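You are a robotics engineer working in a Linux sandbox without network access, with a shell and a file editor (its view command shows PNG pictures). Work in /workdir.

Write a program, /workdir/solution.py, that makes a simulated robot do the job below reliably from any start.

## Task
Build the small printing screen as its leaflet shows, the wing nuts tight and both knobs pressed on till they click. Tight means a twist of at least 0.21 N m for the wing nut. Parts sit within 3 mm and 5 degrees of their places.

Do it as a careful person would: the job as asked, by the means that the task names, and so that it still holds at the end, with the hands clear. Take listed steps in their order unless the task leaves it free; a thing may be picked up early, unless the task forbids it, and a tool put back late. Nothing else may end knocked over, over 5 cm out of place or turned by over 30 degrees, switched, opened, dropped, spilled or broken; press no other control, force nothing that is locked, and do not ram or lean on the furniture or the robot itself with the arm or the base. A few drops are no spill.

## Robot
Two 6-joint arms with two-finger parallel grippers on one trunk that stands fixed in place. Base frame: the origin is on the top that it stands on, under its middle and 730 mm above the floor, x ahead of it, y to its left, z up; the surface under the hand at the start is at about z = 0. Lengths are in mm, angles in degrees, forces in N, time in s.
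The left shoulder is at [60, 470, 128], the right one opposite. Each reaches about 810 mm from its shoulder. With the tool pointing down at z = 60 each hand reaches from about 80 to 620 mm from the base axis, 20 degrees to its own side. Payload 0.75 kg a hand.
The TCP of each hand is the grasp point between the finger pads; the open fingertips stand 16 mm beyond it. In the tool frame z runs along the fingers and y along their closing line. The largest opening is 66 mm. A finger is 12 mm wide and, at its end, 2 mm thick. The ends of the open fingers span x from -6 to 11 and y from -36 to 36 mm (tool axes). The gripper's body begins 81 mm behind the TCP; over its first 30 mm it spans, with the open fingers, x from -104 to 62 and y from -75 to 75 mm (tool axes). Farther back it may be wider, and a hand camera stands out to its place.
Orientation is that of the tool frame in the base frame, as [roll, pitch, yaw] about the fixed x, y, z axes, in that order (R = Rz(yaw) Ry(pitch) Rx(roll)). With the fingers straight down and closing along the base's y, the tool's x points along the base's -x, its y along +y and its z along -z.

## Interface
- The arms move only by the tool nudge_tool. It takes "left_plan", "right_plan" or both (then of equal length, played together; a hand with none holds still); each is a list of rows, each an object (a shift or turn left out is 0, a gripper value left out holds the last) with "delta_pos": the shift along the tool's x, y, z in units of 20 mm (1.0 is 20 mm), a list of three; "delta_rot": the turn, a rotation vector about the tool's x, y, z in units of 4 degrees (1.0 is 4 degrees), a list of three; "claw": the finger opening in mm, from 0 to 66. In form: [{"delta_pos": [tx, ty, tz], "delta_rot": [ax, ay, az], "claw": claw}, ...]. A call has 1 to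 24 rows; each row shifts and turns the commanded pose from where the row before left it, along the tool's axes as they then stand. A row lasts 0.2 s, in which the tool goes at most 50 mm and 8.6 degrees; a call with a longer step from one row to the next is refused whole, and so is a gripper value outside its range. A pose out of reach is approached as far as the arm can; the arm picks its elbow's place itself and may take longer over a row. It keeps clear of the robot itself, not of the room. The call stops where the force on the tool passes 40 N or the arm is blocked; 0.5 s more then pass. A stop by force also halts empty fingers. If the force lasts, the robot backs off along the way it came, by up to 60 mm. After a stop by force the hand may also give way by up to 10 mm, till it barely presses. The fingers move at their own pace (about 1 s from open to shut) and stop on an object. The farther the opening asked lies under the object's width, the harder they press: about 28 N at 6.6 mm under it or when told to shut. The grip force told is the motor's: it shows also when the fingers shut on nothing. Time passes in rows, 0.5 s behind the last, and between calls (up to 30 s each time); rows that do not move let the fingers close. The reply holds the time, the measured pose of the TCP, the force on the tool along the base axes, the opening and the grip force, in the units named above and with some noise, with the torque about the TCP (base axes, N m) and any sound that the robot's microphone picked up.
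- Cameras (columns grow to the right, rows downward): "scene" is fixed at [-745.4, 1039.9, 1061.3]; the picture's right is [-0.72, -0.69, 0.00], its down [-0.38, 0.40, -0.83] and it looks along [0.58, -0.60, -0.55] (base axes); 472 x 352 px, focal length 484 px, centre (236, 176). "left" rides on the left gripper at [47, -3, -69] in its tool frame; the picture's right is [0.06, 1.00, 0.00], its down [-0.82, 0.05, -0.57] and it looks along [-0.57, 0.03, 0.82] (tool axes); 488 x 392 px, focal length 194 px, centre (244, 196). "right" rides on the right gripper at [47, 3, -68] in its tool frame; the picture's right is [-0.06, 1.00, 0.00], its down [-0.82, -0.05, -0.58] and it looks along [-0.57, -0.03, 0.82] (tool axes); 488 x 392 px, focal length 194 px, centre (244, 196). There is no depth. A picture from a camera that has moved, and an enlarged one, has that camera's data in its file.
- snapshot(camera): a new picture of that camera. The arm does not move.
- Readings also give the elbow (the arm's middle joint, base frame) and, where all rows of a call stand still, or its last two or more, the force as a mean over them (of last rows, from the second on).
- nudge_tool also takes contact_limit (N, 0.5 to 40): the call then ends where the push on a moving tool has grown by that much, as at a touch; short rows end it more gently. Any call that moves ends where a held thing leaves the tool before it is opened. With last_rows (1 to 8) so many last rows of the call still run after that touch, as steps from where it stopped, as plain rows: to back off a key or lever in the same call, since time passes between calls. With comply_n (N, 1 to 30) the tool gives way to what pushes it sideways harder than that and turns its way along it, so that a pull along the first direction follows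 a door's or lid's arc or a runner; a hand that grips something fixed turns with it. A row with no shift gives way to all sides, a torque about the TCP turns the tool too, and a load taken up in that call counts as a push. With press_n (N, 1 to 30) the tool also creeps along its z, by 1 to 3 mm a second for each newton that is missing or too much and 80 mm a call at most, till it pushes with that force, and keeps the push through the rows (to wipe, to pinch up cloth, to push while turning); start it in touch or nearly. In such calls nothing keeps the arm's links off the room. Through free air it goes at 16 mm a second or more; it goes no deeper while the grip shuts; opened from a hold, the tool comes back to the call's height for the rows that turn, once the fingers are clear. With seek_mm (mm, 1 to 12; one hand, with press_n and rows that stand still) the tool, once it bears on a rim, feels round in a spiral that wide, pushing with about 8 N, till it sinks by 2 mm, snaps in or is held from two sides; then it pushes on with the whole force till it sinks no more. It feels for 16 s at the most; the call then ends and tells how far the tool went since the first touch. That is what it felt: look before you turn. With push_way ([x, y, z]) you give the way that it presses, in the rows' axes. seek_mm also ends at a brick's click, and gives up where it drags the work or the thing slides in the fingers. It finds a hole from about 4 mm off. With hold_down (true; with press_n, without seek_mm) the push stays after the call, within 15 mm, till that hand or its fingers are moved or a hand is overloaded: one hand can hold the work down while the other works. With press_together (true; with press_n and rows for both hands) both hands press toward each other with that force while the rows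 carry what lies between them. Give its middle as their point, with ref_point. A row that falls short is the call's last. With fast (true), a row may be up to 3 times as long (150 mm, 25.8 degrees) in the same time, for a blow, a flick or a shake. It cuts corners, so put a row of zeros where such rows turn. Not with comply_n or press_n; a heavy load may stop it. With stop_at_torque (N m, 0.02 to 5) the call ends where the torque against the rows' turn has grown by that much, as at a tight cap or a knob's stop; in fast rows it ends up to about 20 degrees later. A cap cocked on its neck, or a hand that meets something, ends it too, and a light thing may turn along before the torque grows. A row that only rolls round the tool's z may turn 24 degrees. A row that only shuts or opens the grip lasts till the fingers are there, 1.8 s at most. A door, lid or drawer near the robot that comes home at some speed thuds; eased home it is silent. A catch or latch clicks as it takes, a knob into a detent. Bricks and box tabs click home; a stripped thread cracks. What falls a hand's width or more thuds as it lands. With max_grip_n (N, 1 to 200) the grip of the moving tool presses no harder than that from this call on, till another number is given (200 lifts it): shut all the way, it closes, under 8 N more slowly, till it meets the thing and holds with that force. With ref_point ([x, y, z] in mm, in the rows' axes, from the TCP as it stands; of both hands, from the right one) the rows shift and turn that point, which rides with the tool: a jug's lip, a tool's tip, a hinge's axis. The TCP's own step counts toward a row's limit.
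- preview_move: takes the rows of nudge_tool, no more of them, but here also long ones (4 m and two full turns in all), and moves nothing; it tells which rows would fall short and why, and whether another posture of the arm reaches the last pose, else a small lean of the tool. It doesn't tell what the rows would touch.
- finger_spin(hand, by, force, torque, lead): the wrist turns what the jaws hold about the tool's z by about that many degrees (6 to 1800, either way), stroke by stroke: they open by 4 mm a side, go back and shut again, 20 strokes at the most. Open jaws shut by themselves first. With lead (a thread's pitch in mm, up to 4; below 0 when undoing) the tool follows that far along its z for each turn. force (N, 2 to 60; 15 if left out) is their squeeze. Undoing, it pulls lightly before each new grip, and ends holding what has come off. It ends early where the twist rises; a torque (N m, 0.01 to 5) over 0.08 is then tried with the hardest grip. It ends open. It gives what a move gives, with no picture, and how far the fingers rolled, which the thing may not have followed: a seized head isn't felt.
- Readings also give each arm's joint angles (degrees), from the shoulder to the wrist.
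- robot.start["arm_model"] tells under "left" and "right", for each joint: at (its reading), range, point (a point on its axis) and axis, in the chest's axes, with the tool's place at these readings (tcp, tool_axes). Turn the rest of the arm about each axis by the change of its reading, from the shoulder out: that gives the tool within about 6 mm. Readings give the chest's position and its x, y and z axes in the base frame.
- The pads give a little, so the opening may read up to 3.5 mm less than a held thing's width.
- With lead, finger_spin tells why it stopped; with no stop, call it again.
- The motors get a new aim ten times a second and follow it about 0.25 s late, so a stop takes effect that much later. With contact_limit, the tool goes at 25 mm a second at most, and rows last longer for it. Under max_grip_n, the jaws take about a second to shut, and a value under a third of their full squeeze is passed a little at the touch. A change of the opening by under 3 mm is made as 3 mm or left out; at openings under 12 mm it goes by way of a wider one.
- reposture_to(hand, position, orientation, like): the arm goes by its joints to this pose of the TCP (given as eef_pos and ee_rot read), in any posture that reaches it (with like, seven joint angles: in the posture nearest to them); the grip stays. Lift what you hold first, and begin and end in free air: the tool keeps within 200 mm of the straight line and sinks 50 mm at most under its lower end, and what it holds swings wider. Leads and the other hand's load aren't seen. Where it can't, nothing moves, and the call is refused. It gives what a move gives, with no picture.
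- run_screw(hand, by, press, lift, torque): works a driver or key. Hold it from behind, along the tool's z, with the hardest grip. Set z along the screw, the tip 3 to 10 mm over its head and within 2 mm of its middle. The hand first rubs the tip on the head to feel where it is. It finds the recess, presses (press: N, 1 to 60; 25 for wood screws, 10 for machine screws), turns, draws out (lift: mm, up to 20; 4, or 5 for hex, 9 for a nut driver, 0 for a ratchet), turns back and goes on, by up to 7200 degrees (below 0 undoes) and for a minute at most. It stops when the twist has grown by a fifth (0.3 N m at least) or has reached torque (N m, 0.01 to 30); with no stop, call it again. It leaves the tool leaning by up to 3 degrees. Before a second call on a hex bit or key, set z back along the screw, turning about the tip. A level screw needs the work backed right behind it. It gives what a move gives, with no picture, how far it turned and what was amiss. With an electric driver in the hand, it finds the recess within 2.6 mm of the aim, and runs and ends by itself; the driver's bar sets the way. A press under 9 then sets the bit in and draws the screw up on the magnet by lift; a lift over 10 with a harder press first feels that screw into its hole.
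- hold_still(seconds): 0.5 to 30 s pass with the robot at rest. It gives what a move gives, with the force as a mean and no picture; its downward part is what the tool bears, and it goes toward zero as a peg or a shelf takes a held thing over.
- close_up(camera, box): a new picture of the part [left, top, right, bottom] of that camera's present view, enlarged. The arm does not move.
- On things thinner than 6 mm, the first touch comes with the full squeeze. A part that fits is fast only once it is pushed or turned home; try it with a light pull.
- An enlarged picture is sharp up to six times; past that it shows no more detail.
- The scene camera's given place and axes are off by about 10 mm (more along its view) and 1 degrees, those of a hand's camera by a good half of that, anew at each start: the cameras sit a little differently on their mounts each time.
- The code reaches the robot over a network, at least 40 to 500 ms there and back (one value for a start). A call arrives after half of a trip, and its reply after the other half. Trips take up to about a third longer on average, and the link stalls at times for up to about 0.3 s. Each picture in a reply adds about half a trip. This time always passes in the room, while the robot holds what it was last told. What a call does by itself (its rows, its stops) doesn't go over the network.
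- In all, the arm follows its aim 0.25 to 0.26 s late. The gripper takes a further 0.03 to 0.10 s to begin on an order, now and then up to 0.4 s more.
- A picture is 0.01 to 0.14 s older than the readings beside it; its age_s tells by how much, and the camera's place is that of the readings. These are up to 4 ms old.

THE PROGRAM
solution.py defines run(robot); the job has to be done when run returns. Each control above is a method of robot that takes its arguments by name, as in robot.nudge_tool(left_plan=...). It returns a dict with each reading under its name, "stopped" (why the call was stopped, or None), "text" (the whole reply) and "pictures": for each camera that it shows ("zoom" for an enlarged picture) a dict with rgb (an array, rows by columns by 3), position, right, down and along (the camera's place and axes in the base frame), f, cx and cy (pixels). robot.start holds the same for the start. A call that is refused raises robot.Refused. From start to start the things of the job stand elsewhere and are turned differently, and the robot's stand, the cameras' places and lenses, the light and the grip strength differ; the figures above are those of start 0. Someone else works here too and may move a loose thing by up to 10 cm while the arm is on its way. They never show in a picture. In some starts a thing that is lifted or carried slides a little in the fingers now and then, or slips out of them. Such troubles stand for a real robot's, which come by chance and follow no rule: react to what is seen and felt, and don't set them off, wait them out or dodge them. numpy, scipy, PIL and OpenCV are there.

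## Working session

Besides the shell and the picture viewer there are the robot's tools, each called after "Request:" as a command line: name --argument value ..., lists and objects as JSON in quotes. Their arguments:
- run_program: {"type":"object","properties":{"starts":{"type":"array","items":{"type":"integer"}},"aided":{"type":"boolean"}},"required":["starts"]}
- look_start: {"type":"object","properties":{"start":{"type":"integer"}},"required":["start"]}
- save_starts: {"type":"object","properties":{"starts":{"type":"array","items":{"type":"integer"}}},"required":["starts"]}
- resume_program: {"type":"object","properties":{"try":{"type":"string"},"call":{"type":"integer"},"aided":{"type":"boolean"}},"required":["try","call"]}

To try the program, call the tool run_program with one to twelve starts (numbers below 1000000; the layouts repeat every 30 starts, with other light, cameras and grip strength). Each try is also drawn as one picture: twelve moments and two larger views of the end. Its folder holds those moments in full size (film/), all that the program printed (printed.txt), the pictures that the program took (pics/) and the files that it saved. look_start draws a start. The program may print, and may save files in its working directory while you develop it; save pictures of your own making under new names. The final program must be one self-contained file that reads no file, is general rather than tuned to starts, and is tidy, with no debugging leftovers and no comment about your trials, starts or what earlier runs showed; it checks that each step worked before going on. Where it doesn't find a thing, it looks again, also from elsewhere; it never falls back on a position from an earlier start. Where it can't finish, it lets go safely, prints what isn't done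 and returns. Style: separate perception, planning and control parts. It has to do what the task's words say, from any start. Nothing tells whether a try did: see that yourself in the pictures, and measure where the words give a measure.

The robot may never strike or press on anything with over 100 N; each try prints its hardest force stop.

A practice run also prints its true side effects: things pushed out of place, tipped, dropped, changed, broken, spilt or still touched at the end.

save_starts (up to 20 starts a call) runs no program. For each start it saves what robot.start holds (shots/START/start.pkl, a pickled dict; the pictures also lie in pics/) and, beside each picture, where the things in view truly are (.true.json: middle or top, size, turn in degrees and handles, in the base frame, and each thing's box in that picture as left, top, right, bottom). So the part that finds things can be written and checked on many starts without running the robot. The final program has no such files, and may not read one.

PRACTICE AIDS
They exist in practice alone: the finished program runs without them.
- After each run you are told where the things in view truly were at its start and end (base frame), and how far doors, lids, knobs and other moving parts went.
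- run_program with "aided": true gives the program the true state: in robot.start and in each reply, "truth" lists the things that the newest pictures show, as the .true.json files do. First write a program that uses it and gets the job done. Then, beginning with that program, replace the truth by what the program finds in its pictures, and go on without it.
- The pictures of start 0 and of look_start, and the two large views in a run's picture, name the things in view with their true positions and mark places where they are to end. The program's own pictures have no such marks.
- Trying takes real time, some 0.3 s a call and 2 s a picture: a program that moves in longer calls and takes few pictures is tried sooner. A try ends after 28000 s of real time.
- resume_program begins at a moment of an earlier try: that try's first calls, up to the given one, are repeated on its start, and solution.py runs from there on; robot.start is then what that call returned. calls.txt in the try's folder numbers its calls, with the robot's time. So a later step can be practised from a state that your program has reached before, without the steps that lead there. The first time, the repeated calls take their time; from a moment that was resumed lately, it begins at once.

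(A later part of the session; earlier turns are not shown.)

```bash
cd /workdir; cat > dev/n.sh <<'EOF'
#!/bin/bash
# notes of a run with the number of the last call
awk '/^[0-9]/{n=$1} /^#/{$1=""; print n $0} /^(Trace|  File|[A-Za-z]*Error)/{print}' /workdir/runs/$1*/replies.txt | sed 's/  */ /g; s/\[ /[/g; s/ \]/]/g; s/\.\([] ]\)/\1/g' | awk -v a=${2:-0} -v b=${3:-99999} '$1+0>=a && $1+0<=b || $1+0==0' | cut -c1-${4:-260}
EOF
chmod +x dev/n.sh; dev/n.sh 035 0 760; cat /tmp/world.txt
```

```text
7 mount 0.98
37 calibrated 9 [0.3 0.3 0.4 0.3 0.4 0.2 0.5 0.2 0.2]
41 mount 0.99
71 calibrated 18 [0.3 0.4 0.5 0.3 0.5 0.3 0.4 0.3 0.2 0.5 0.1 0.4 0.2 0.2 0.5 0.1 0.4 0.3]
145 panel again [None, None, np.float64(0.92)] [0 -0 -0.1 0.2 -0 0.1]
145 survey [304.8 36.2] -85.95 wall -582.0 long bar[412 224 10] long bar[358 296 10] short bar[499 -106 17] short bar[204 -179 18] knob[452 -242 15] knob[288 -354 15] washer[260 422 18] washer[318 378 18] washer[294 470 18] washer[354 426 18] wing nut[412 -448
150 transfer left long bar [357.7 296.2 9.9] tilt 0.62 -> 1 [219 30.1 2] 0.0 cost 1.41 leans 180.0 179.38
153 check long bar 0.96 295 [-0.7 0.3 -0.1 0.1 0.1 -0.1]
160 at grip [0.1 -2.8 -2.8 -0.1 0.3 0]
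161 gripped 27.1 28.2 [0.4 -2.7 -2.2 -0.1 0.2 0]
163 SETBACK stopped in row 9 (left hand): the held thing left the tool; the commanded pose is now the measured one
238 panel again [None, np.float64(0.89), np.float64(0.9)] [-1 0.5 0.4 0.2 0.1 -0.2]
238 survey [303.8 36.6] -86.12 wall -582.0 long bar[412 225 11] long bar[357 310 10] short bar[499 -106 17] short bar[204 -179 18] knob[288 -356 15] knob[454 -244 15] washer[260 422 18] washer[352 426 18] washer[294 468 18] washer[318 378 18] wing nut[412 -448
241 transfer left long bar [356.8 310 10.4] tilt 0.37 -> 1 [218 30.8 2] 0.0 cost 1.22 leans 180.0 179.63
244 check long bar 0.96 290 [-0.1 0.2 -0.7 0.1 0.2 0.1]
249 at grip [-0.3 0.2 0.4 0.1 0.2 -0.2]
250 gripped 27.1 28.2 [0.1 -0.4 1.8 -0.1 -0.1 -0.1]
254 hold 0.9 496 [0 -0.3 -0.1 0.2 -0.1 0.2]
254 panel 0.96 218 [1.1 -0.8 0.2 -0.3 0 -0.2]
254 pins 0.0 0 [0 0 0 0 0 0]
259 lined up 0.79 [0.1 -0.3 -0.2 -0.5 -0.3 -0.2]
260 dipped [-0.4 0.8 21.8 1 0.4 0.1]
260 hold 0.95 282 [-0.1 -0 0 -0 0.2 -0]
260 on pins [-4 -8.9] 0.97
262 slide 0 [0.2 -0.4 18.5 -0.1 -0 0]
266 slide 1 [-0 -0.1 13.4 0.4 0.1 -0]
267 slide 1 [1.4 -0.1 7.2 -0 -0.1 -0]
268 slide 1 [1.4 -0.2 1.3 -0 -0 0.1]
269 slide 1 [1.5 -0.8 0.7 -0.2 -0.1 0]
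270 hold 0.96 282 [0.2 0.1 -0.1 -0.2 0.3 -0.2]
270 seated [1.1 0.7]
275 panel 0.89 223 [2.3 -0.3 -0.3 -0.4 0.1 0.1]
275 check long bar 0.95 290 [0.1 0.3 1.3 0.1 -0.1 0.1]
275 sits True 0.42 [1.1 1.6] 0.27
275 transfer left long bar [412.1 224.6 10.8] tilt 0.1 -> 0 [393.1 41.3 1.5] 0.42 cost 2.14 leans 180.0 179.59
280 check long bar 0.96 296 [-0.7 0 -0.8 0.1 -0.1 -0.1]
285 at grip [-0.5 0.7 0.3 0.1 0.2 -0.1]
286 gripped 27.1 28.1 [-0.4 0.3 1.6 -0 0.1 -0]
290 hold 0.88 499 [-0.5 -0.3 0.4 -0 0.1 -0.1]
290 panel 0.92 175 [-0.7 0.5 0.5 -0 0 0]
290 pins 0.0 0 [0 0 0 0 0 0]
301 lined up 1.44 [0.5 -0.5 0.3 -0.4 -0.6 0.1]
302 dipped [-1.1 1.2 20.3 1 1.1 -0.1]
302 hold 0.92 283 [-0.2 -0.1 -0.1 0.1 -0.1 0]
302 on pins [-9.9 -5.8] 1.57
304 slide 0 [1.3 -1.9 17.6 -0.1 -0.2 -0.2]
308 slide 1 [-0 -0.6 10.3 0.8 0.2 -0.1]
309 slide 1 [0.8 -1.7 5 0.1 -0.2 -0.1]
313 slide 2 [1.3 -1.6 -0.5 0.5 0 0]
314 hold 0.95 285 [-0.5 0 -0.1 0 -0.7 -0.1]
314 seated [-0.2 -0.5]
319 panel 0.91 193 [2.7 -1.6 1 -0 0 0]
319 check long bar 0.95 290 [0.1 -0.4 -0.5 -0.1 -0.1 -0]
319 sits True 0.42 [-0.2 -0.7] 0.19
325 transfer right short bar [204.3 -179.2 17.6] tilt 0.29 -> 0 [317.1 -81.2 3.1] 0.05 cost 2.74 leans 180.0 179.75
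328 check short bar 0.89 314 [-0.8 -0.5 0 0.5 0 0]
333 at grip [1.3 0.3 -1.2 -0.1 -0.3 -0.2]
334 gripped 27.0 28.2 [1.2 0.4 -1.5 0.2 -0.3 -0.1]
339 hold 0.81 581 [0.1 0.5 0.4 -0.1 -0.1 0.1]
339 panel 0.94 113 [-0.8 -1.1 0.4 0.4 0.2 0.3]
339 pins 0.0 0 [0 0 0 0 0 0]
345 lined up 0.96 [0.4 0.2 -0.1 -0 0.1 -0.2]
346 dipped [-2.1 -0.4 13.5 -0.2 0.5 0.2]
346 hold 0.89 290 [0.3 0.1 -0.1 -0.1 0.1 -0.1]
346 on pins [-5.5 -3.7] 0.83
348 slide 0 [-1.8 -0 11.1 0.1 0.3 0.2]
352 slide 1 [-1.3 1.2 11 0.5 0.5 0.4]
356 slide 2 [-1.6 1.7 10.9 0.7 0.5 0.4]
360 slide 3 [-1.6 2.3 11.1 0.9 0.5 0.6]
364 slide 4 [-1.8 2.3 11 1 0.4 0.7]
365 hold 0.92 289 [-0.1 -0 -0.3 0 -0.4 0]
365 seated [11.4 11.3]
371 slide 1 [-1.3 4.5 11 1.4 0.2 1]
372 slide 1 [-1.5 1.7 6.8 0.3 0.2 0.3]
376 slide 2 [-1.1 3 7 1.1 0.1 0.7]
380 slide 3 [-1.3 3.3 6.7 0.7 0.2 0.8]
384 slide 4 [-1 4.5 6.8 1.1 0 1.1]
385 hold 0.89 291 [0.5 -0.1 -0.3 0.5 3.2 0.1]
385 seated [2.4 12]
391 slide 1 [-1.3 4.1 7 1.1 -0.1 0.9]
395 slide 2 [-1.2 4.8 7 1.1 -0.1 1.1]
399 slide 3 [-1.6 4.6 6.9 0.9 -0 1.3]
403 slide 4 [-1.6 4.4 6.7 1 -0.2 1.4]
404 hold 0.88 288 [0.5 0.1 -0.5 -0.2 3.5 -0.1]
404 seated [2.4 12]
410 hold 0.82 571 [-0.2 -0.1 0.2 0.3 -0.1 0.1]
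410 panel 0.88 160 [-4.6 4.3 0.3 -0.1 0.4 1.6]
410 pins 0.0 0 [0 0 0 0 0 0]
421 lined up 2.74 [0.7 -1 0.2 -0.6 1.4 -0.3]
422 dipped [-0.8 0.6 14.1 0.4 -1.2 0.7]
422 hold 0.88 291 [-0.1 -0.1 -0.2 0.2 -2.1 -0.1]
422 on pins [1 -8.9] 2.95
426 hold 0.79 579 [-0.2 0.1 0.1 -0.4 -0.1 0.1]
426 panel 0.96 115 [-0.8 -0.9 0.7 0.1 0.1 -0.4]
426 pins 0.0 0 [0 0 0 0 0 0]
432 lined up 0.8 [-0.3 -0.2 0.2 -0.3 0.5 -0]
433 dipped [-0.7 -0.4 12 -0.2 -0.2 0.1]
433 hold 0.89 290 [0.2 0.1 -0.1 -0.2 0 -0.1]
433 on pins [-5.8 -6.3] 0.16
435 slide 0 [-1.1 -0.4 6.9 -0.1 0.2 0.2]
439 slide 1 [-0.2 1.1 6.3 0.3 0.1 0.6]
443 slide 2 [0.5 2.8 6.2 1.1 -0.2 0.8]
447 slide 3 [0.5 3.2 6.1 0.7 -0.4 1.1]
451 slide 4 [-0.1 3.1 6 0.8 -0.4 1.4]
452 hold 0.8 290 [0.5 -0 -0.6 0.4 3.3 -0.1]
452 seated [2.2 10.8]
458 slide 1 [0 4 6.4 1 -0.2 1.3]
462 slide 2 [0.3 4.7 6.6 1.1 -0.5 1.3]
466 slide 3 [-0.1 5.2 6.6 1.1 -0.5 1.7]
470 slide 4 [0.8 5.8 6.4 1.2 -0.7 1.9]
471 hold 0.69 297 [-2.1 0.9 -1.5 -1.5 1.9 -0.4]
471 seated [6.3 9.9]
477 slide 1 [1.9 6.9 7.7 1.7 -0.7 2.3]
481 slide 2 [1.7 7.2 7.9 2 -1 2.4]
485 slide 3 [1.3 7 7.8 1.8 -0.8 2.5]
489 slide 4 [1.1 6 7.7 1.2 -0.7 2.5]
490 hold 0.76 301 [-5.4 0.1 1.9 -2 3.7 0.9]
490 seated [2.2 10.9]
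496 hold 0.63 584 [1.9 0.1 -0.1 -0.5 0.4 0.4]
496 panel 0.89 152 [-4.7 4.2 0.5 -0 0.4 1.9]
496 pins 0.0 0 [0 0 0 0 0 0]
507 lined up 2.61 [0.9 0.8 1.7 -0.7 0.2 0.3]
508 dipped [-1.4 0.3 19 1.3 -0.2 -0.2]
508 hold 0.69 291 [-3.1 0.2 0.5 -0.4 -0.2 0]
508 on pins [1.8 0.2] 1.61
511 SETBACK a short bar did not go on
514 hold 0.76 300 [4 -0 -0.6 0.2 0.1 -0.1]
519 put 1 [1.1 0.4 -1.8 -1.2 -0.7 -1.6] tilt 1.58
559 view blocked a pose is out of reach
597 panel again [None, None, np.float64(0.88)] [0.8 0.7 -1.2 0.1 -0.5 -0.4]
597 survey [299.2 41.8] -83.22 wall -584.0 short bar[499 -107 17] short bar[198 -182 17] knob[450 -240 15] knob[286 -354 15] washer[294 466 18] washer[318 378 18] washer[258 418 18] washer[352 424 18] wing nut[412 -448 9] wing nut[340 -268 9] wing nut[488 -350
597 transfer right short bar [198.3 -181.8 17.5] tilt 0.84 -> 0 [312.9 -73.4 2] 0.0 cost 5.75 leans 180.0 179.16
601 check short bar 0.89 313 [0.6 0.8 -0.1 0 0.3 -0]
605 at grip [-0.1 0.6 0.4 -0 -0 -0.2]
606 gripped 27.0 28.2 [-0.2 0.7 0.5 0 0.1 -0.1]
613 hold 0.83 578 [-1.5 0.6 0.5 -0.1 -0.4 0.1]
613 panel 0.96 117 [-0.7 -0.8 0.7 0 0.1 0.1]
613 pins 0.0 0 [0 0 0 0 0 0]
621 lined up 0.81 [0.2 0.2 -0.1 0.4 -0.4 -0.2]
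622 dipped [-0.1 -0.8 15.7 -0.6 0.4 0.1]
622 hold 0.9 292 [-0 0.1 -0.1 -0.2 0.1 -0.1]
622 on pins [-1.5 -3.3] 0.78
626 hold 0.81 579 [0 -0.1 0.1 0.2 -0.1 0.1]
626 panel 0.96 121 [0.1 -0.5 0.5 0.2 0.1 -0]
626 pins 0.0 0 [0 0 0 0 0 0]
630 lined up 0.5 [-0.2 -0.1 -0.1 0.1 -0.1 -0.1]
631 dipped [-0.4 -0.5 14.3 -0.5 0.3 0.1]
631 hold 0.91 292 [-0.1 0 0 -0.1 0.2 -0.1]
631 on pins [-3 -4.9] 0.66
633 slide 0 [0.8 0.2 10.4 -0.1 0.1 0]
637 slide 1 [0.7 0.1 9.5 -0.3 0.3 0.2]
638 slide 1 [0.5 0.2 6 -0 -0.2 0.2]
642 slide 2 [1.2 -0.8 4.4 -0.3 0.2 0.2]
643 slide 2 [0.9 -0.4 1.2 -0 -0 0.2]
644 hold 0.91 293 [0.2 -0.1 -0.2 0.1 -0 -0.1]
644 seated [0.6 0.6]
649 panel 0.91 158 [0.1 -0.9 1.2 -0 0.1 0.1]
649 check short bar 0.9 300 [-0.1 0 0 0.3 0 -0]
649 sits True 0.09 [0 0] 0.25
655 transfer left short bar [499 -106.6 17.5] tilt 0.59 -> None [370 290 0] 0.0 cost 58.6 leans 140.0 140.22
658 check short bar 0.84 284 [1.2 1.5 -2 0 0.2 0.1]
663 at grip [-1.1 1.6 -0.3 0.2 0.2 -0.1]
664 gripped 27.0 28.3 [-0.6 1.5 2 -0.1 -0.1 0.1]
669 hold 0.82 263 [-0.8 -0.8 -0.2 0.4 -0 0.4]
672 put 1 [-0.5 2 0.5 0.1 0.1 -0] tilt 0.11
676 transfer left short bar [370.4 288 16] tilt 0.0 -> 1 [284.7 154.8 3.2] 0.1 cost 2.74 leans 180.0 179.9
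681 check short bar 0.9 309 [-0.5 -0.9 0 0.3 -0 0.2]
687 at grip [-0.2 1.3 0.8 0.1 0 -0.2]
688 gripped 27.0 27.5 [-0.2 1.2 1 0.1 0 -0.1]
693 hold 0.83 602 [-0.3 -0.2 0.7 -0.1 -0.1 -0.2]
693 panel 0.97 120 [-10.2 2.2 0.7 -0.2 0 1.8]
693 pins 0.0 0 [0 0 0 0 0 0]
698 lined up 0.98 [-0.1 -0.1 0 -0.8 -0.2 0.1]
699 dipped [0.3 -0.4 15.7 1.1 0.4 -0.1]
699 hold 0.89 311 [-0.3 0.2 -0.2 -0.3 -3.5 0]
699 on pins [2.7 -7.2] 3.54
703 hold 0.85 600 [-1.3 -0.1 0.3 0.3 0.1 0.1]
703 panel 0.95 125 [0.4 -0.4 0.4 -0.5 0 -0.1]
703 pins 0.0 0 [0 0 0 0 0 0]
714 lined up 3.59 [-0.2 1.6 0.3 -0.5 0.5 0]
715 dipped [1.3 -2.4 19.5 0.5 -0.5 -0]
715 hold 0.9 313 [1.4 0.1 -0.3 -0.3 1.1 -0.1]
715 on pins [0.9 2.5] 0.69
719 hold 0.83 592 [-1 -0.1 0.3 0.4 0.1 0]
719 panel 0.97 127 [-0 -0 0.6 -0.2 -0.1 0.2]
719 pins 0.0 0 [0 0 0 0 0 0]
730 lined up 3.48 [-1.3 0.9 -0.1 -0.1 0.2 -0]
731 dipped [1.3 -0.9 14.4 0.8 0.3 0.4]
731 hold 0.89 311 [1.5 0 -0.4 -0.2 2.5 -0.2]
731 on pins [-7.3 0.7] 2.75
735 hold 0.82 599 [-0.2 -0.1 0.1 0.3 -0.1 0.1]
735 panel 0.97 127 [0.3 -0.1 0.7 -0.1 0 -0.2]
735 pins 0.0 0 [0 0 0 0 0 0]
746 lined up 2.85 [-0.7 1.1 -1.3 -0.3 0.6 -0.2]
747 dipped [1.4 -1.4 19.2 0.8 -0.6 0.3]
747 hold 0.89 311 [0.3 0.1 -0.2 -0.2 0.1 -0.1]
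747 on pins [2 0.3] 0.96
750 SETBACK a short bar did not go on
753 hold 0.87 311 [-0.5 0.1 0.2 -0.4 -0 0.1]
756 put 1 [-0.6 1.2 0.4 -0.4 0.1 0] tilt 0.75
0 6s | Lm1 Lm2 | Rm3 Lm41 | Lm2 Lm2 Lm9 | Re27 Rm8 Re24 Rm6 Re41 Rp6 Lm6 | Rm0 Rm19
1 30s | Lm2 Lp7 Rm5 | Rm2 Lm17 | <l 47,48,18> Lm2 Lm2 Lm10 Lm18 | Re25 Rm6 Re89 Re25 Rm8 Re25 Rp8 Lm6 Re25 Rp9 Lm7 | Rm2 Rm6
2 41s | Lm3 Lm5 | Rm10 Rp28 Lm25 | <l 26,-31,80> Lm2 Lm3 Lm12 Lm20 | Re88 Re87 Re24 Rm5 Re24 Rm5 Re24 Rp6 Lm5 Re89 Re24 Rp7 Lm6 | Rm0 Rm13
3 21s | Lm3 Lm4 | Lm10 Rm27 | <l 33,-31,-6> Lm3 Lm3 Lm10 Lm16 | Re27 Rm5 Re27 Rm7 Re24 Rp6 Lm6 Re24 Rp8 Lm7 | Rm6 Rm8
4 21s | Lm3 Rm23 | Rm3 Rp4 Lm1 | <l -43,-32,4> Lm2 Lm4 Lm11 Lm26 | Re24 Rm4 Re23 Rm6 | Rm0 Rm20
6 11s | Lm1 Lm5 | Rm2 Rp8 Lm2 | Lm2 Lm3 Lm10 Lm19 | Re24 Rm5 Re33 Rm6 Re86 Re24 Rp6 Lm5 Re27 Rp7 Lm7 | Rm1 Lm6
5 32s | Lm3 Lm11 | Rm15 Rp35 Lm31 | <l 54,-80,1> Lm2 Lm2 Lm10 Lm19 | Re30 Rm6 Re86 Re24 Rm7 Re93 Re24 Rp7 Lm6 | Rm2 Rm6
8 23s | Lm3 Lp7 Rm4 | Rm4 Rm16 | <l 20,25,3> Lm3 Lm3 Lm10 | Re28 Rm6 Re24 Rm7 Re28 Rp7 Lm6 Re24 Rp8 Lm7 | Rm2 Rm25
7 29s | Lm2 Lm10 | Rm3 Rm27 | <l 2,-8,22> Lm2 Lm3 Lm10 Lm18 | Re30 Rm6 Re30 Rm9 Re95 Re24 Rp7 Lm6 | Rm1 Rm6
9 10s | Lm5 Lm15 | Rm2 Rm14 | Lm1 Lm2 Lm22 Lp3 Rm0 | Re24 Rm5 Re25 Rm7 Re93 Re25 Rm7 | Rm3 Rm19
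10 23s | Lm3 Lm17 | Rm2 Rm15 | Lm2 Lm3 Lm20 Lp4 Rm0 | Re24 Rm5 Re89 Re24 Rm6 Re90 Re24 Rm8 STUCK[[163.0, -592.0]] | Rm0 Rm6
11 18s | Lm2 Lm6 | Rm3 Rp5 Lm3 | Lm2 Lm2 Lm13 Lm20 | Re31 Rm4 Re92 Re24 Rm7 Re26 Rp7 Lm6 STUCK[[98.0, -258.0]] | Lm5 Lm13
12 18s | Lm2 Lm4 | Rm4 Rm14 | Lm2 Lm2 Lm2 Lm16 | Re24 Rm4 Re24 Rm6 Re89 Re24 Rp6 Lm5 Re94 Re24 Rp8 Lm7 | Rm5 Lm12
13 24s | Lm2 Lm11 | Rm6 Rm22 | <l -33,-51,9> Lm2 Lm5 Lm9 Lm22 | Re28 Rm6 Re29 Rm8 Le88 Le24 Lm4 | Rm9 Rm14
14 22s | Lm10 Lm33 | Rm4 Rm14 | <r 88,84,6> Lm3 Lm3 Lm10 Lm17 | Re29 Rm4 Re31 Rm7 Re94 Re24 Rp5 Lm5 STUCK[[487.0, -525.0]] | Rm0 Lm13
15 21s | Lm2 Lm10 | Rm4 Rp46 Lm2 | <r 19,-9,6> Lm2 Lm2 Lm10 Lm22 | Re29 Rm5 Re28 Rm6 Re24 Rp6 Lm5 Re32 Rp7 Lm6 | Rm0 Rm18
16 18s | Lm4 Lp5 Rm2 | Rm8 Rm12 | <r 29,14,-19> Lm3 Lm3 Lm10 Lm19 | Re24 Rm6 Re30 Rm7 Re24 Rp7 Lm6 | Rm1 Rm7
18 4s | Lm8 Lm8 | Rm2 Rm11 | Lm1 Lm2 Lm18 Lm22 | Re28 Rm7 Re23 Rm7 Re22 Rp7 Lm6 | Rm0 Rm13
17 24s | Lm4 Rm18 | Rm3 Rm9 | <r 76,94,-5> Lm1 Lm1 Lm9 Lm18 | Re30 Rm4 Re24 Rm8 Re26 Rp7 Lm6 | Rm0 Rm24
19 17s | Lm3 Lm12 | Rm9 Rm16 | <r 19,-13,76> Lm2 Lm3 Lm12 Lm20 | Re23 Rm4 Re25 Rm5 Re27 Rp6 Lm5 | Rm1 Rm13
20 7s | Lm1 Lm5 | Rm3 Lm8 | Lm2 Lm3 Lm10 Lm19 | Re31 Rm8 Re24 Rm5 Re24 Rp6 Lm5 Re24 Rp7 Lm6 | Rm0 Rm20
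22 25s | Lm2 Lm12 | Rm1 Rm26 | <l -29,-30,-2> Lm3 Lm3 Lm5 Lm18 | Re30 Rm8 Re41 Rm10 Re103 Re24 Rp6 Lm5 STUCK[[296.0, -109.0]] | Rm1 Rm11
21 27s | Lm1 Lm10 | Rm8 Rm14 | <l -42,-23,27> Lm2 Lm5 Lm9 Lm22 | Re27 Rm6 Re23 Rm8 Re23 Rp5 Lm5 Re91 Re24 Rp9 Lm8 | Rm0 Rm11
24 20s | Lm3 Lm7 | Rm12 Lm13 | <r 68,-9,-33> Lm2 Lm2 Lm10 Lm18 | Re27 Rm7 Re27 Rm7 Re24 Rp7 Lm6 Re27 Rp8 Lm7 | Rm2 Rm24
23 24s | Lm2 Lm18 | Rm0 Rm5 | <r -26,21,7> Lm2 Lm5 Lm9 Lm21 | Re88 Re24 Rm4 Re24 Rm4 STUCK[[459.0, -541.0]] | Rm0 Rm10
26 19s | Lm3 Lp8 Rm7 | Rm2 Rp9 Lm7 | <l -58,-36,-27> Lm2 Lm5 Lm9 Lm22 | Re23 Rm6 Re24 Rm8 Re24 Rp5 Lm5 | Rm0 Rm12
25 27s | Rm7 Rp79 Rm3 | Rm2 Rp107 Rm27 | <r 99,228,0> Lm1 Lm4 Lm8 Lm21 | Re28 Rm6 Re28 Rm6 Re24 Rp7 Lm6 Re23 Rp8 Lm7 | Rm0 Rm7
27 7s | Lm3 Lp71 Rm4 | Rm4 Lm14 | Lm2 Lm3 Lm14 Lm21 | Re27 Rm8 Re31 Rm8 Re27 Rp7 Lm6 Re24 Rp9 Lm8 | Rm0 Rm3
28 23s | Lm4 Rm10 | Rm8 Rm31 | <r 69,-13,-13> Lm1 Lm2 Lm9 | Re30 Rm6 Re23 Rm7 Re93 Re24 Rp7 Lm6 STUCK[[442.0, -552.0]] | Rm3 Rm16
29 25s | Lm2 Lm6 | Rm0 Lm14 | <l 68,-31,28> Lm2 Lm2 Lm10 Lm19 | Re25 Rm6 Re24 Rm8 | Rm1 Rm7
```

```bash
cd /workdir; cat > dev/jl.py <<'EOF'
from dv import *
def joint_log(folder):
    L=pickle.load(open(glob.glob(f'/workdir/runs/{folder}*')[0]+'/calls.pkl','rb')); cmd={}; out=[]; last={}
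    for k,(name,kw,r) in enumerate(L):
        if name=='reposture_to':
            s=kw['hand']; cmd[s]=pose(Rotation.from_euler('xyz',kw['orientation'],degrees=True).as_matrix(),kw['position'])
        elif name=='nudge_tool':
            s='left' if 'left_plan' in kw else 'right'
            if s not in cmd: continue
            for row in kw[s+'_plan']: cmd[s]=cmd[s]@pose(rot_of(4*np.array(row.get('delta_rot',[0,0,0]))),20*np.array(row.get('delta_pos',[0,0,0])))
        else: continue
        a=object.__new__(Arm); a.side=s; a.take(r)
        if r['stopped']: cmd[s]=a.read
        aim=solve_joints(s,cmd[s])
        if aim is None: continue
        mid,half=a.slack(a.q)
        if s in last: out.append(dict(k=k+1,side=s,q=a.q,aim=aim,mid=mid,half=half,dq=a.q-last[s][0],da=aim-last[s][1],rows=len(kw.get(s+'_plan',[])),gap=a.gap,F=r[s+'_contact_force'],z=a.read[2,3],stopped=r['stopped']))
        last[s]=(a.q,aim)
    return out
if __name__=='__main__':
    for o in joint_log(sys.argv[1]):
        if int(sys.argv[2])<=o['k']<=int(sys.argv[3]): print(o['k'],o['side'][0],o['rows'],'da',o['da'],'dq',o['dq'],'lead',o['aim']-o['q']-o['mid'])
    print(o['half'])
EOF
python3 dev/jl.py 035 704 715; python3 dev/jl.py 035 255 269
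```

```text
706 l 6 da [-0.17  2.59  2.56 -0.12 -5.65  0.27] dq [ 0.03  2.53  2.51 -0.26 -5.73  0.22] lead [ 0.21  0.28  0.83 -0.28 -0.26  0.58]
707 l 4 da [-0.21 -0.28 -0.83  0.28  1.08 -0.14] dq [-0.1   0.02 -0.33  0.02  0.94 -0.06] lead [ 0.1  -0.02  0.33 -0.02 -0.12  0.49]
708 l 2 da [-0.1   0.85 -0.33  0.48  0.41 -0.49] dq [-0.06  0.46 -0.1   0.56  0.13 -0.47] lead [ 0.06  0.38  0.09 -0.11  0.16  0.47]
709 l 3 da [-0.06 -1.33 -0.09 -0.22  0.16  0.23] dq [ 0.02  0.08 -0.41 -0.14  0.3   0.35] lead [-0.02 -1.02  0.41 -0.18  0.02  0.36]
710 l 6 da [ 0.02 -0.63  1.11  0.18 -1.42 -0.36] dq [ 0.01 -0.36  0.41 -0.01 -0.81  0.05] lead [-0.01 -1.3   1.11  0.01 -0.59 -0.05]
711 l 4 da [ 0.01  1.3  -1.11 -0.01  1.31  0.05] dq [-0.09 -0.   -0.49  0.08  1.05 -0.27] lead [ 0.09  0.    0.49 -0.08 -0.33  0.27]
712 l 7 da [-0.09 -1.5   1.27  0.21 -1.48  0.2 ] dq [-0.16 -0.43  0.98  0.18 -1.46  0.02] lead [ 0.16 -1.07  0.78 -0.05 -0.34  0.45]
713 l 3 da [-0.16  1.75 -0.78  0.25  0.6  -0.8 ] dq [-0.03  0.22 -0.06  0.05  0.01 -0.13] lead [ 0.03  0.46  0.06  0.16  0.24 -0.23]
714 l 3 da [-0.03 -0.46 -0.06  0.14  0.27 -0.11] dq [-0.01  0.01 -0.01  0.02  0.03 -0.01] lead [ 0.01 -0.01  0.01  0.28  0.48 -0.33]
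715 l 4 da [-0.01  1.89 -0.01 -0.28 -0.48  0.33] dq [ 0.01  0.57 -0.42  0.03  0.38 -0.05] lead [-0.01  1.31  0.43 -0.03 -0.38  0.05]
[0.17 0.56 0.47 0.2  0.28 0.17]
257 l 6 da [ 0.12  1.77  3.61  0.39 -5.72  0.07] dq [-0.05  1.91  2.6   0.46 -4.82  0.3 ] lead [-0.22  0.42  0.7  -0.11 -0.5   0.08]
258 l 3 da [ 0.22 -1.38 -0.7  -0.5   0.9   0.17] dq [-0.03  0.01 -0.13 -0.18  0.72  0.08] lead [ 0.03 -0.96  0.13 -0.44 -0.32  0.16]
259 l 3 da [-0.03  0.96 -0.13 -0.09 -0.34 -0.4 ] dq [ 0.01 -0.03 -0.07 -0.22 -0.2  -0.21] lead [-0.01  0.03  0.07 -0.31 -0.47 -0.03]
260 l 4 da [ 0.01  1.81 -0.06  0.31  0.47  0.03] dq [-0.04  1.26 -0.05  0.08 -0.22  0.01] lead [ 0.04  0.59  0.04 -0.08  0.22 -0.01]
262 l 3 da [ 0.13 -1.64  1.97 -0.12 -3.02  0.3 ] dq [ 0.04 -0.43  1.41 -0.03 -2.31  0.14] lead [ 0.13 -0.62  0.61 -0.16 -0.48  0.16]
263 l 4 da [-0.14  1.7   0.23  0.17 -0.5  -0.14] dq [-0.03 -0.    0.01  0.04 -0.09 -0.03] lead [ 0.02  1.08  0.82 -0.03 -0.88  0.04]
264 l 1 da [-0.02 -1.08 -0.82  0.03  0.88 -0.04] dq [ 0.02 -0.01 -0.01 -0.06 -0.09  0.02] lead [-0.02  0.01  0.01  0.06  0.1  -0.02]
265 l 4 da [ 0.02  1.02 -0.01 -0.06 -0.09  0.02] dq [-0.04  0.16 -0.22  0.05  0.14 -0.03] lead [ 0.04  0.86  0.22 -0.05 -0.14  0.03]
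266 l 18 da [-0.04  0.    0.   -0.    0.14  0.  ] dq [ 0.01  0.53  0.13  0.04 -0.04 -0.01] lead [-0.01  0.34  0.09 -0.09  0.03  0.03]
267 l 3 da [ 0.18  0.49  1.18 -0.14 -1.7   0.16] dq [ 0.17  0.27  0.83 -0.01 -1.61  0.21] lead [ 0.    0.56  0.43 -0.22 -0.05 -0.01]
268 l 4 da [-0.29  0.53  0.39 -0.   -0.91 -0.29] dq [-0.01  0.55  0.3  -0.   -0.81 -0.12] lead [-0.28  0.54  0.52 -0.22 -0.16 -0.18]
269 l 3 da [ 0.    0.22  0.15 -0.   -0.37  0.  ] dq [-0.01  0.03  0.07  0.   -0.28  0.04] lead [-0.26  0.73  0.6  -0.22 -0.25 -0.22]
[0.17 0.56 0.47 0.2  0.28 0.17]
```

```bash
cd /workdir; dev/n.sh 035 830 1215 170 | grep -v "pins 0.0"
```

```text
837 panel again [None, None, None] None
837 survey [289.2 41.3] -81.36 wall -582.0 short bar[371 285 16] knob[452 -242 15] knob[286 -354 15] washer[260 422 18] washer[318 378 18] washer[294 470 18] washer[354 4
842 transfer left short bar [371.4 285.3 16.3] tilt 0.51 -> 1 [271.8 156 2] 0.0 cost 5.96 leans 180.0 179.49
845 check short bar 0.89 311 [-1.1 0.1 -0.5 0.4 -0.5 0]
849 at grip [1.1 -0.7 0.9 -0.1 -0.1 -0.4]
850 gripped 27.0 28.2 [1.2 -0.6 1.1 -0.1 -0.2 -0.4]
855 hold 0.82 595 [-0.4 -0.1 0.1 0.1 0.1 0.1]
855 panel 0.95 154 [-0.1 -0.3 0.6 -0.1 0.2 -0.2]
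866 lined up 3.47 [1.4 -0.6 0.1 0.3 -0.1 0.1]
867 dipped [-1.5 0.4 18 -0.3 0.1 -0.1]
867 hold 0.88 305 [0.5 0.1 -0 -0.1 -0.3 -0.1]
867 on pins [0.1 -0.4] 0.19
871 hold 0.82 595 [-0.6 -0.1 0.2 0.2 0 0.1]
871 panel 0.96 154 [0.1 -0 0.6 -0.1 0.2 -0]
882 lined up 1.67 [-0.1 -0.3 0.5 0.8 1 -0]
883 dipped [0.2 0.7 14.3 -0.5 -0.8 -0.1]
883 hold 0.89 305 [0.6 0 -0.2 -0.1 -0 -0.1]
883 on pins [-2.5 -5] 0.79
885 slide 0 [-1.5 0 10.4 -0.2 -0 -0]
889 slide 1 [-0.7 -0.4 9.6 -0.1 -0.1 -0]
890 slide 1 [-0.9 0.5 5.2 -0 -0 0]
894 slide 2 [-1.7 0.5 4.6 0 -0 -0.2]
898 slide 3 [-1.4 -0.1 4.6 -0.2 0.1 -0.3]
902 slide 4 [-1.2 -0.5 4.6 -0.3 0.1 -0.6]
903 hold 0.84 306 [0.4 0 -1.3 -0.4 3 -0.1]
903 seated [1.1 10.5]
909 slide 1 [-1.6 -0 4.7 -0.5 0.1 -0.5]
913 slide 2 [-0.7 0.1 4.7 -0.1 -0.1 -0.7]
917 slide 3 [-0.5 -0.8 4.4 -0.3 -0.2 -0.9]
921 slide 4 [-1.3 0.1 3.8 -0.3 -0.2 -1]
922 hold 0.87 303 [0.4 -0 -1.3 -0.1 2.8 -0]
922 seated [1 8.8]
925 slide 0 [-0.8 1 0.9 0.1 -0 -0.4]
926 hold 0.88 303 [0 0 0.1 -0 -0.3 0]
926 seated [1.1 -0.2]
931 panel 0.84 201 [-2.8 1.2 0.8 -0.2 0.4 -0.8]
931 check short bar 0.87 312 [-0.4 0.2 -0.2 0.3 -0.2 0.3]
931 sits True 0.79 [0.1 -0.6] 0.22
936 fits washer 0.88
936 inspect left washer [260 422 18.2] washer [-0.2 -5.4 -0.4] 0.69
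939 fits washer 0.89
939 inspect left washer [318 378 18.2] washer [-1.3 -2.7 -0.6] 0.74
942 fits washer 0.85
942 inspect left washer [294 470 18.2] washer [0.8 -5 -0.5] 0.7
945 fits washer 0.90
945 inspect left washer [354 428 18.2] washer [-2.1 -4 -1] 0.99
945 transfer left washer [316.7 375.3 17.7] tilt 0.74 -> 1 [356.5 168.6 22] 0.4 cost 10.36 leans 180.0 178.87
949 check washer 0.92 348 [-0.2 0.1 0.2 0.1 0.2 -0.2]
954 at grip [0.1 -0.3 -1.5 0.1 0.2 0.2]
955 gripped 20.8 27.8 [0.2 -0.3 -1.4 0.2 0 0.3]
959 hold 0.84 375 [0 -0.3 0.1 0.7 -0.1 0.1]
959 panel 0.9 371 [-0.3 0.5 1.2 -0.3 0.2 0.1]
959 pins 0.85 87 [0.1 -0.6 0 0 0 -0]
964 lined up 0.91 [-0.2 -0.3 -0.8 0.1 0.1 0.2]
965 dipped [-0.2 0.7 6.4 0.1 0.1 -0.2]
965 hold 0.61 286 [-0.7 0.1 1.1 0.1 -2.1 -0.1]
965 on pins [-2.9] 1.79
969 panel 0.89 223 [0 -0.1 1 -0.2 -0 0.1]
969 check washer 0.88 257 [0.6 -0.6 -0.4 0 0.1 -0.3]
969 sits True 0.87 [-0.4] 0.17
969 transfer left washer [259.8 416.6 17.8] tilt 0.69 -> 2 [185.2 146 22.7] 0.15 cost 10.67 leans 180.0 179.37
973 check washer 0.93 331 [0 0.1 0.1 -0.1 0.1 -0.4]
977 at grip [-1.1 0.9 -1.1 0.1 0.5 0.1]
978 gripped 20.8 27.9 [-1.2 1.3 -0.6 -0 0.4 -0.1]
982 hold 0.72 388 [0 -0.3 -0.7 0.5 -1 0.2]
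982 panel 0.78 293 [0.6 -0.6 1.3 -0.4 0.2 -0]
982 pins 0.77 85 [0.2 -0.2 0.1 0 -0 -0]
985 lined up 0.24 [0.1 -0.1 -0.1 0.2 0 -0]
986 dipped [-0.8 1 4.3 0.2 0.2 0.1]
986 hold 0.7 282 [-1.5 0.1 1.6 0.5 4.8 0.1]
986 on pins [-5.5] 4.86
991 panel 0.77 158 [-0 0.3 1.1 -0.3 0.1 -0.1]
991 check washer 0.9 258 [0.2 -0.2 -0.2 0 -0 -0.6]
991 sits True 0.29 [-0.2] 0.23
991 transfer left washer [351.9 424 17.3] tilt 0.99 -> 3 [217.2 -84 23.8] 0.29 cost 22.16 leans 168.0 166.87
996 check washer 0.94 275 [0.3 -0.2 0.5 -0.1 -0.1 -0.2]
1000 at grip [0.4 0.3 -0.3 0.1 0.1 0]
1001 gripped 20.8 28.2 [0.6 0.5 -0 0.2 0 -0.2]
1006 hold 0.88 285 [-0.5 -0.1 1.8 0.1 -2.9 0.2]
1006 panel 0.83 219 [0.6 -1.3 1.4 0.1 0.2 0]
1006 pins 0.63 81 [-0.1 0.3 -0.1 -0 0 0]
1011 lined up 0.87 [0.1 0.1 1 0 0.3 -0.2]
1012 dipped [0.7 -0.4 6.6 -0.2 -0.4 0.3]
1012 hold 0.86 243 [-0.1 -0 -0.1 -0.2 -2.6 -0.1]
1012 on pins [-1.5] 2.57
1017 hold 0.9 292 [0.1 0 0.1 0.2 2.7 0.6]
1017 panel 0.82 172 [0.4 0 1.2 0.1 -0.1 -0.1]
1017 pins 0.73 85 [-0.1 0.7 0.1 -0 -0 -0]
1029 lined up 1.35 [-0.5 0.4 0.3 0.6 0.5 -0.5]
1030 dipped [-0.1 1.3 2.7 -0 -0.3 0.5]
1030 hold 0.87 269 [0.1 0 -0.2 -0.7 0.8 -0.3]
1030 on pins [-5.2] 0.76
1034 panel 0.82 129 [-0.3 0.4 1 0.1 0.1 0.2]
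1034 check washer 0.92 308 [-0.7 0.3 0.6 -0 0 0]
1034 sits True 0.76 [0.6] 0.13
1034 transfer left washer [294.8 465 17.8] tilt 0.7 -> 0 [388.5 -61.8 22.6] 0.16 cost 49.85 leans 158.0 158.72
1040 check washer 0.91 350 [-0.1 0.5 -0.1 0 0.4 -0.7]
1044 at grip [1.1 1.1 1.3 -0.1 0.1 0.3]
1045 gripped 20.8 28.3 [1.6 1.2 1.8 0 -0.2 0.1]
1051 hold 0.91 384 [0.3 -0.3 -0.4 0.2 0.3 -0.1]
1051 panel 0.86 359 [0.5 0.6 -0.2 -0 -0 -0.1]
1051 pins 0.8 89 [0 0.5 -0.1 0 -0 -0]
1062 lined up 5.76 [-2.4 1.1 -3.1 0.8 1 -0]
1063 dipped [2.5 -1.4 9.3 -0.8 -0.9 0.1]
1063 hold 0.97 290 [0.1 -0 -0.2 0 1.4 -0]
1063 on pins [1.2] 0.49
1066 hold 0.91 382 [-0.1 0 0.1 -0 -0.1 -0.2]
1066 panel 0.87 362 [-0.1 0 -0.5 -0.1 -0 -0]
1066 pins 0.87 87 [0 0.4 -0.1 0 -0 0]
1070 lined up 0.4 [-0.2 -0 -0.1 -0.1 0.3 -0.1]
1071 dipped [0.6 -1.1 9.5 -0.2 -0.5 0.2]
1071 hold 0.98 290 [0.1 -0 -0.1 -0 0.4 0.1]
1071 on pins [1.4] 0.34
1074 hold 0.88 384 [-0.1 0 0.2 -0.1 -0.1 -0.1]
1074 panel 0.85 365 [-0.1 0.2 -0.7 -0.3 -0 0]
1074 pins 0.84 90 [0 0.4 -0.1 0 -0 -0]
1085 lined up 1.8 [-0.5 0.6 -0.3 1.1 1.1 -0.6]
1086 dipped [0.9 -1.9 9.3 -1.3 -1.3 0.7]
1086 hold 0.98 293 [0.1 -0 -0.1 0.1 0.8 -0.1]
1086 on pins [1.2] 1.25
1089 hold 0.91 386 [-0.1 0 0.1 -0 -0.1 -0.1]
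1089 panel 0.84 374 [-0.2 -0.3 -0.4 -0.2 -0 0]
1089 pins 0.86 90 [0.1 0.4 -0.1 0 -0 -0]
1100 lined up 1.02 [0.3 -0.2 1.2 0.3 0.6 -0.4]
1101 dipped [0.1 -1 8.2 -0.6 -0.8 0.6]
1101 hold 0.94 293 [0.1 -0 -0.1 -0 0.1 0.1]
1101 on pins [0.1] 1.1
1103 SETBACK a washer did not go on
1108 hold 0.94 293 [0.1 0 -0 0 0 -0]
1114 put 1 [-0.6 0.8 2.1 -0.1 0.5 0.6] tilt 0.78
1193 panel again [None, None, None] None
1193 survey [287.5 42] -82.28 wall -582.0 knob[288 -356 15] knob[454 -244 15] wing nut[298 468 9] wing nut[412 -448 9] wing nut[342 -266 9] wing nut[488 -350 9] wing nut[
1196 fits knob 0.89
1196 inspect right knob [288 -356 15] knob [-2 3.8 -1.4] 0.18
1199 fits knob 0.88
1199 inspect right knob [454 -244 15] knob [-4.9 3 -2.8] 9.03
1207 fits wing nut 0.22 washer 0.14 knob 0.27
1207 inspect left wing nut [298 468 9]
1214 fits wing nut 0.93
1214 inspect right wing nut [412 -448 9] wing nut [0 -1.7 -1.4] 90.38
```

```bash
cd /workdir; cat > dev/jl2.py <<'EOF'
from jl import *
import cv2
O=[o for f in sys.argv[1:] for o in joint_log(f)]
ims=[]
for side in ('left','right'):
  for j in range(6):
    D=[o for o in O if o['side']==side and abs(o['dq'][j])>0.15 and o['rows']>=2 and not o['stopped'] and o['z']>40]
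    load=np.array([gravity_load(side,o['q'])[j] for o in D]); lead=np.array([(o['aim']-o['q'])[j] for o in D]); dq=np.array([o['dq'][j] for o in D]); way=np.sign(dq)
    qj=np.array([o['q'][j] for o in D])
    A=np.c_[np.ones(len(D)),load,way,way*np.abs(load),qj/100]; w=np.ones(len(D))
    for _ in range(10):
        c=np.linalg.solve(A.T@(A*w[:,None])+1e-3*np.eye(5),A.T@(w*lead)); r=lead-A@c; w=1/(1+(r/.15)**2)
    old=np.array([(o['aim']-o['q']-o['mid']-np.sign(o['dq'])*o['half'])[j] for o in D])
    print(side,j,len(D),c.round(3),'mad',np.median(np.abs(r)).round(3),'old',np.median(np.abs(old)).round(3))
    im=np.full((300,300,3),255,np.uint8); x=load if j in(1,2,4) else qj
    for xx,l,d in zip(x,lead,dq):
        cv2.circle(im,(int(10+280*(xx-x.min())/(np.ptp(x)+1e-6)),int(150-(l-np.median(lead))*80)),1 if abs(d)>2 else 2,((0,0,255) if d>0 else (255,0,0)) if abs(d)>2 else ((0,160,255) if d>0 else (0,160,0)),-1)
    cv2.putText(im,f'{side} {j} {x.min():.1f}..{x.max():.1f} m{np.median(lead):.1f}',(3,12),0,.4,(0,0,0)); cv2.rectangle(im,(0,0),(299,299),(0,0,0)); ims.append(im)
sheet(ims,6,scale=.9)
EOF
python3 dev/jl2.py 035
```

```text
left 0 207 [-0.04  0.    0.15  0.   -0.07] mad 0.109 old 0.109
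left 1 299 [-1.46  0.15  0.08  0.09 -2.88] mad 0.169 old 0.203
left 2 292 [ 6.07 -1.56  0.13  0.05 -1.15] mad 0.241 old 0.333
left 3 252 [-0.02 -3.8   0.03  0.66 -3.58] mad 0.086 old 0.166
left 4 327 [-0.44  0.44  0.14 -0.01  0.61] mad 0.217 old 0.258
left 5 270 [-0.02  0.    0.04  0.    0.04] mad 0.161 old 0.19
right 0 204 [-0.    0.    0.12  0.    0.08] mad 0.089 old 0.091
right 1 240 [ 0.18 -0.2   0.17  0.07  0.72] mad 0.125 old 0.135
right 2 243 [-2.02  0.36  1.71 -0.4   0.33] mad 0.168 old 0.222
right 3 193 [-0.    1.82  0.05 -0.22  4.46] mad 0.083 old 0.166
right 4 239 [ 0.3  -0.63  0.19 -0.37 -0.39] mad 0.153 old 0.179
right 5 206 [ 0.02 -0.    0.01  0.    0.18] mad 0.137 old 0.2
```

View /workdir/pics/m.png

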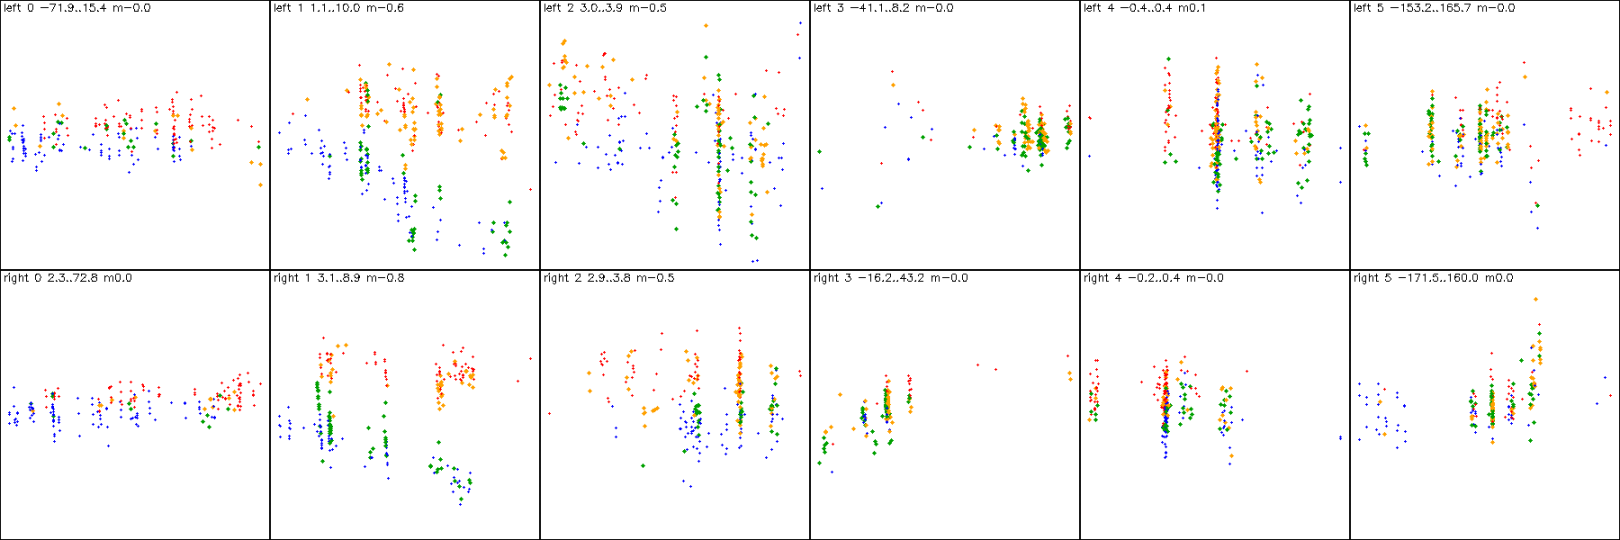

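```bash
cd /workdir; cat > dev/jl3.py <<'EOF'
from jl import *
O=joint_log(sys.argv[1]); lo,hi=int(sys.argv[2]),int(sys.argv[3]); side=sys.argv[4]
L=pickle.load(open(glob.glob(f'/workdir/runs/{sys.argv[1]}*')[0]+'/calls.pkl','rb'))
ims=[]
for j in range(6):
    im=np.full((160,1600,3),255,np.uint8); cv2.line(im,(0,80),(1600,80),(180,180,180))
    for k,(n,kw,r) in enumerate(L):
        if n=='reposture_to' and kw['hand']==side: x=int((k+1-lo)/(hi-lo)*1600); cv2.line(im,(x,0),(x,160),(0,0,0))
    for o in O:
        if o['side']==side:
            d=o['dq'][j]; cv2.circle(im,(int((o['k']-lo)/(hi-lo)*1600),int(80-(o['aim']-o['q']-o['mid'])[j]*55)),2,(0,0,255) if d>.12 else (255,0,0) if d<-.12 else (170,170,170),-1)
    cv2.rectangle(im,(0,0),(1599,159),(0,0,0)); ims.append(im)
sheet(ims,1)
E=[]
for n,kw,r in L:
    if side+'_eef_pos' in r:
        rough=np.array(r[side+'_joint angles'])[[0,1,3,4,5,6]]*JOINT_SIGN[side]; E.append(pose_error(read_pose(r,side),forward(side,rough)))
print(np.mean(E,0),np.std(E,0))
EOF
python3 dev/jl3.py 035 650 1120 left; sed -n '/^707 /,/^712 /p' runs/035_start0/replies.txt | cut -c1-200; sed -n '707,712p' runs/035_start0/calls.txt | cut -c1-400
```

```text
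[ 0.13  0.01  0.12 -0.02 -0.04  0.05] [0.27 0.22 0.27 0.04 0.06 0.05]
707 nudge l t=894.6 n=4  p=[275.0, 158.8, 43.0] F=[-1.7, 3.4, -0.6] M=[-0.17, -0.05, 0.05] gap=27.0 28.2 
708 nudge l t=895.6 n=2  p=[275.7, 160.0, 40.4] F=[-2.0, 5.2, 2.0] M=[-0.14, -0.26, 0.07] gap=27.0 28.1 
709 nudge l t=896.8 n=3  p=[276.3, 158.7, 41.7] F=[0.7, -0.7, -3.5] M=[-0.01, -0.05, 0.0] gap=27.0 27.7 
710 nudge l t=898.5 n=6  p=[276.8, 158.1, 42.2] F=[3.2, -5.9, -2.1] M=[0.16, 0.04, 0.0] gap=27.0 28.3 
711 nudge l t=899.9 n=4  p=[276.1, 158.3, 44.5] F=[-2.5, 3.1, -1.2] M=[-0.1, -0.06, 0.01] gap=27.0 27.7 
712 nudge l t=901.9 n=7  p=[275.4, 158.4, 42.9] F=[4.0, -5.4, -2.1] M=[0.12, 0.06, 0.0] gap=27.0 28.1 
707 894.6 s nudge_tool
708 895.6 s nudge_tool
709 896.8 s nudge_tool
710 898.5 s nudge_tool
711 899.9 s nudge_tool
712 901.9 s nudge_tool
```

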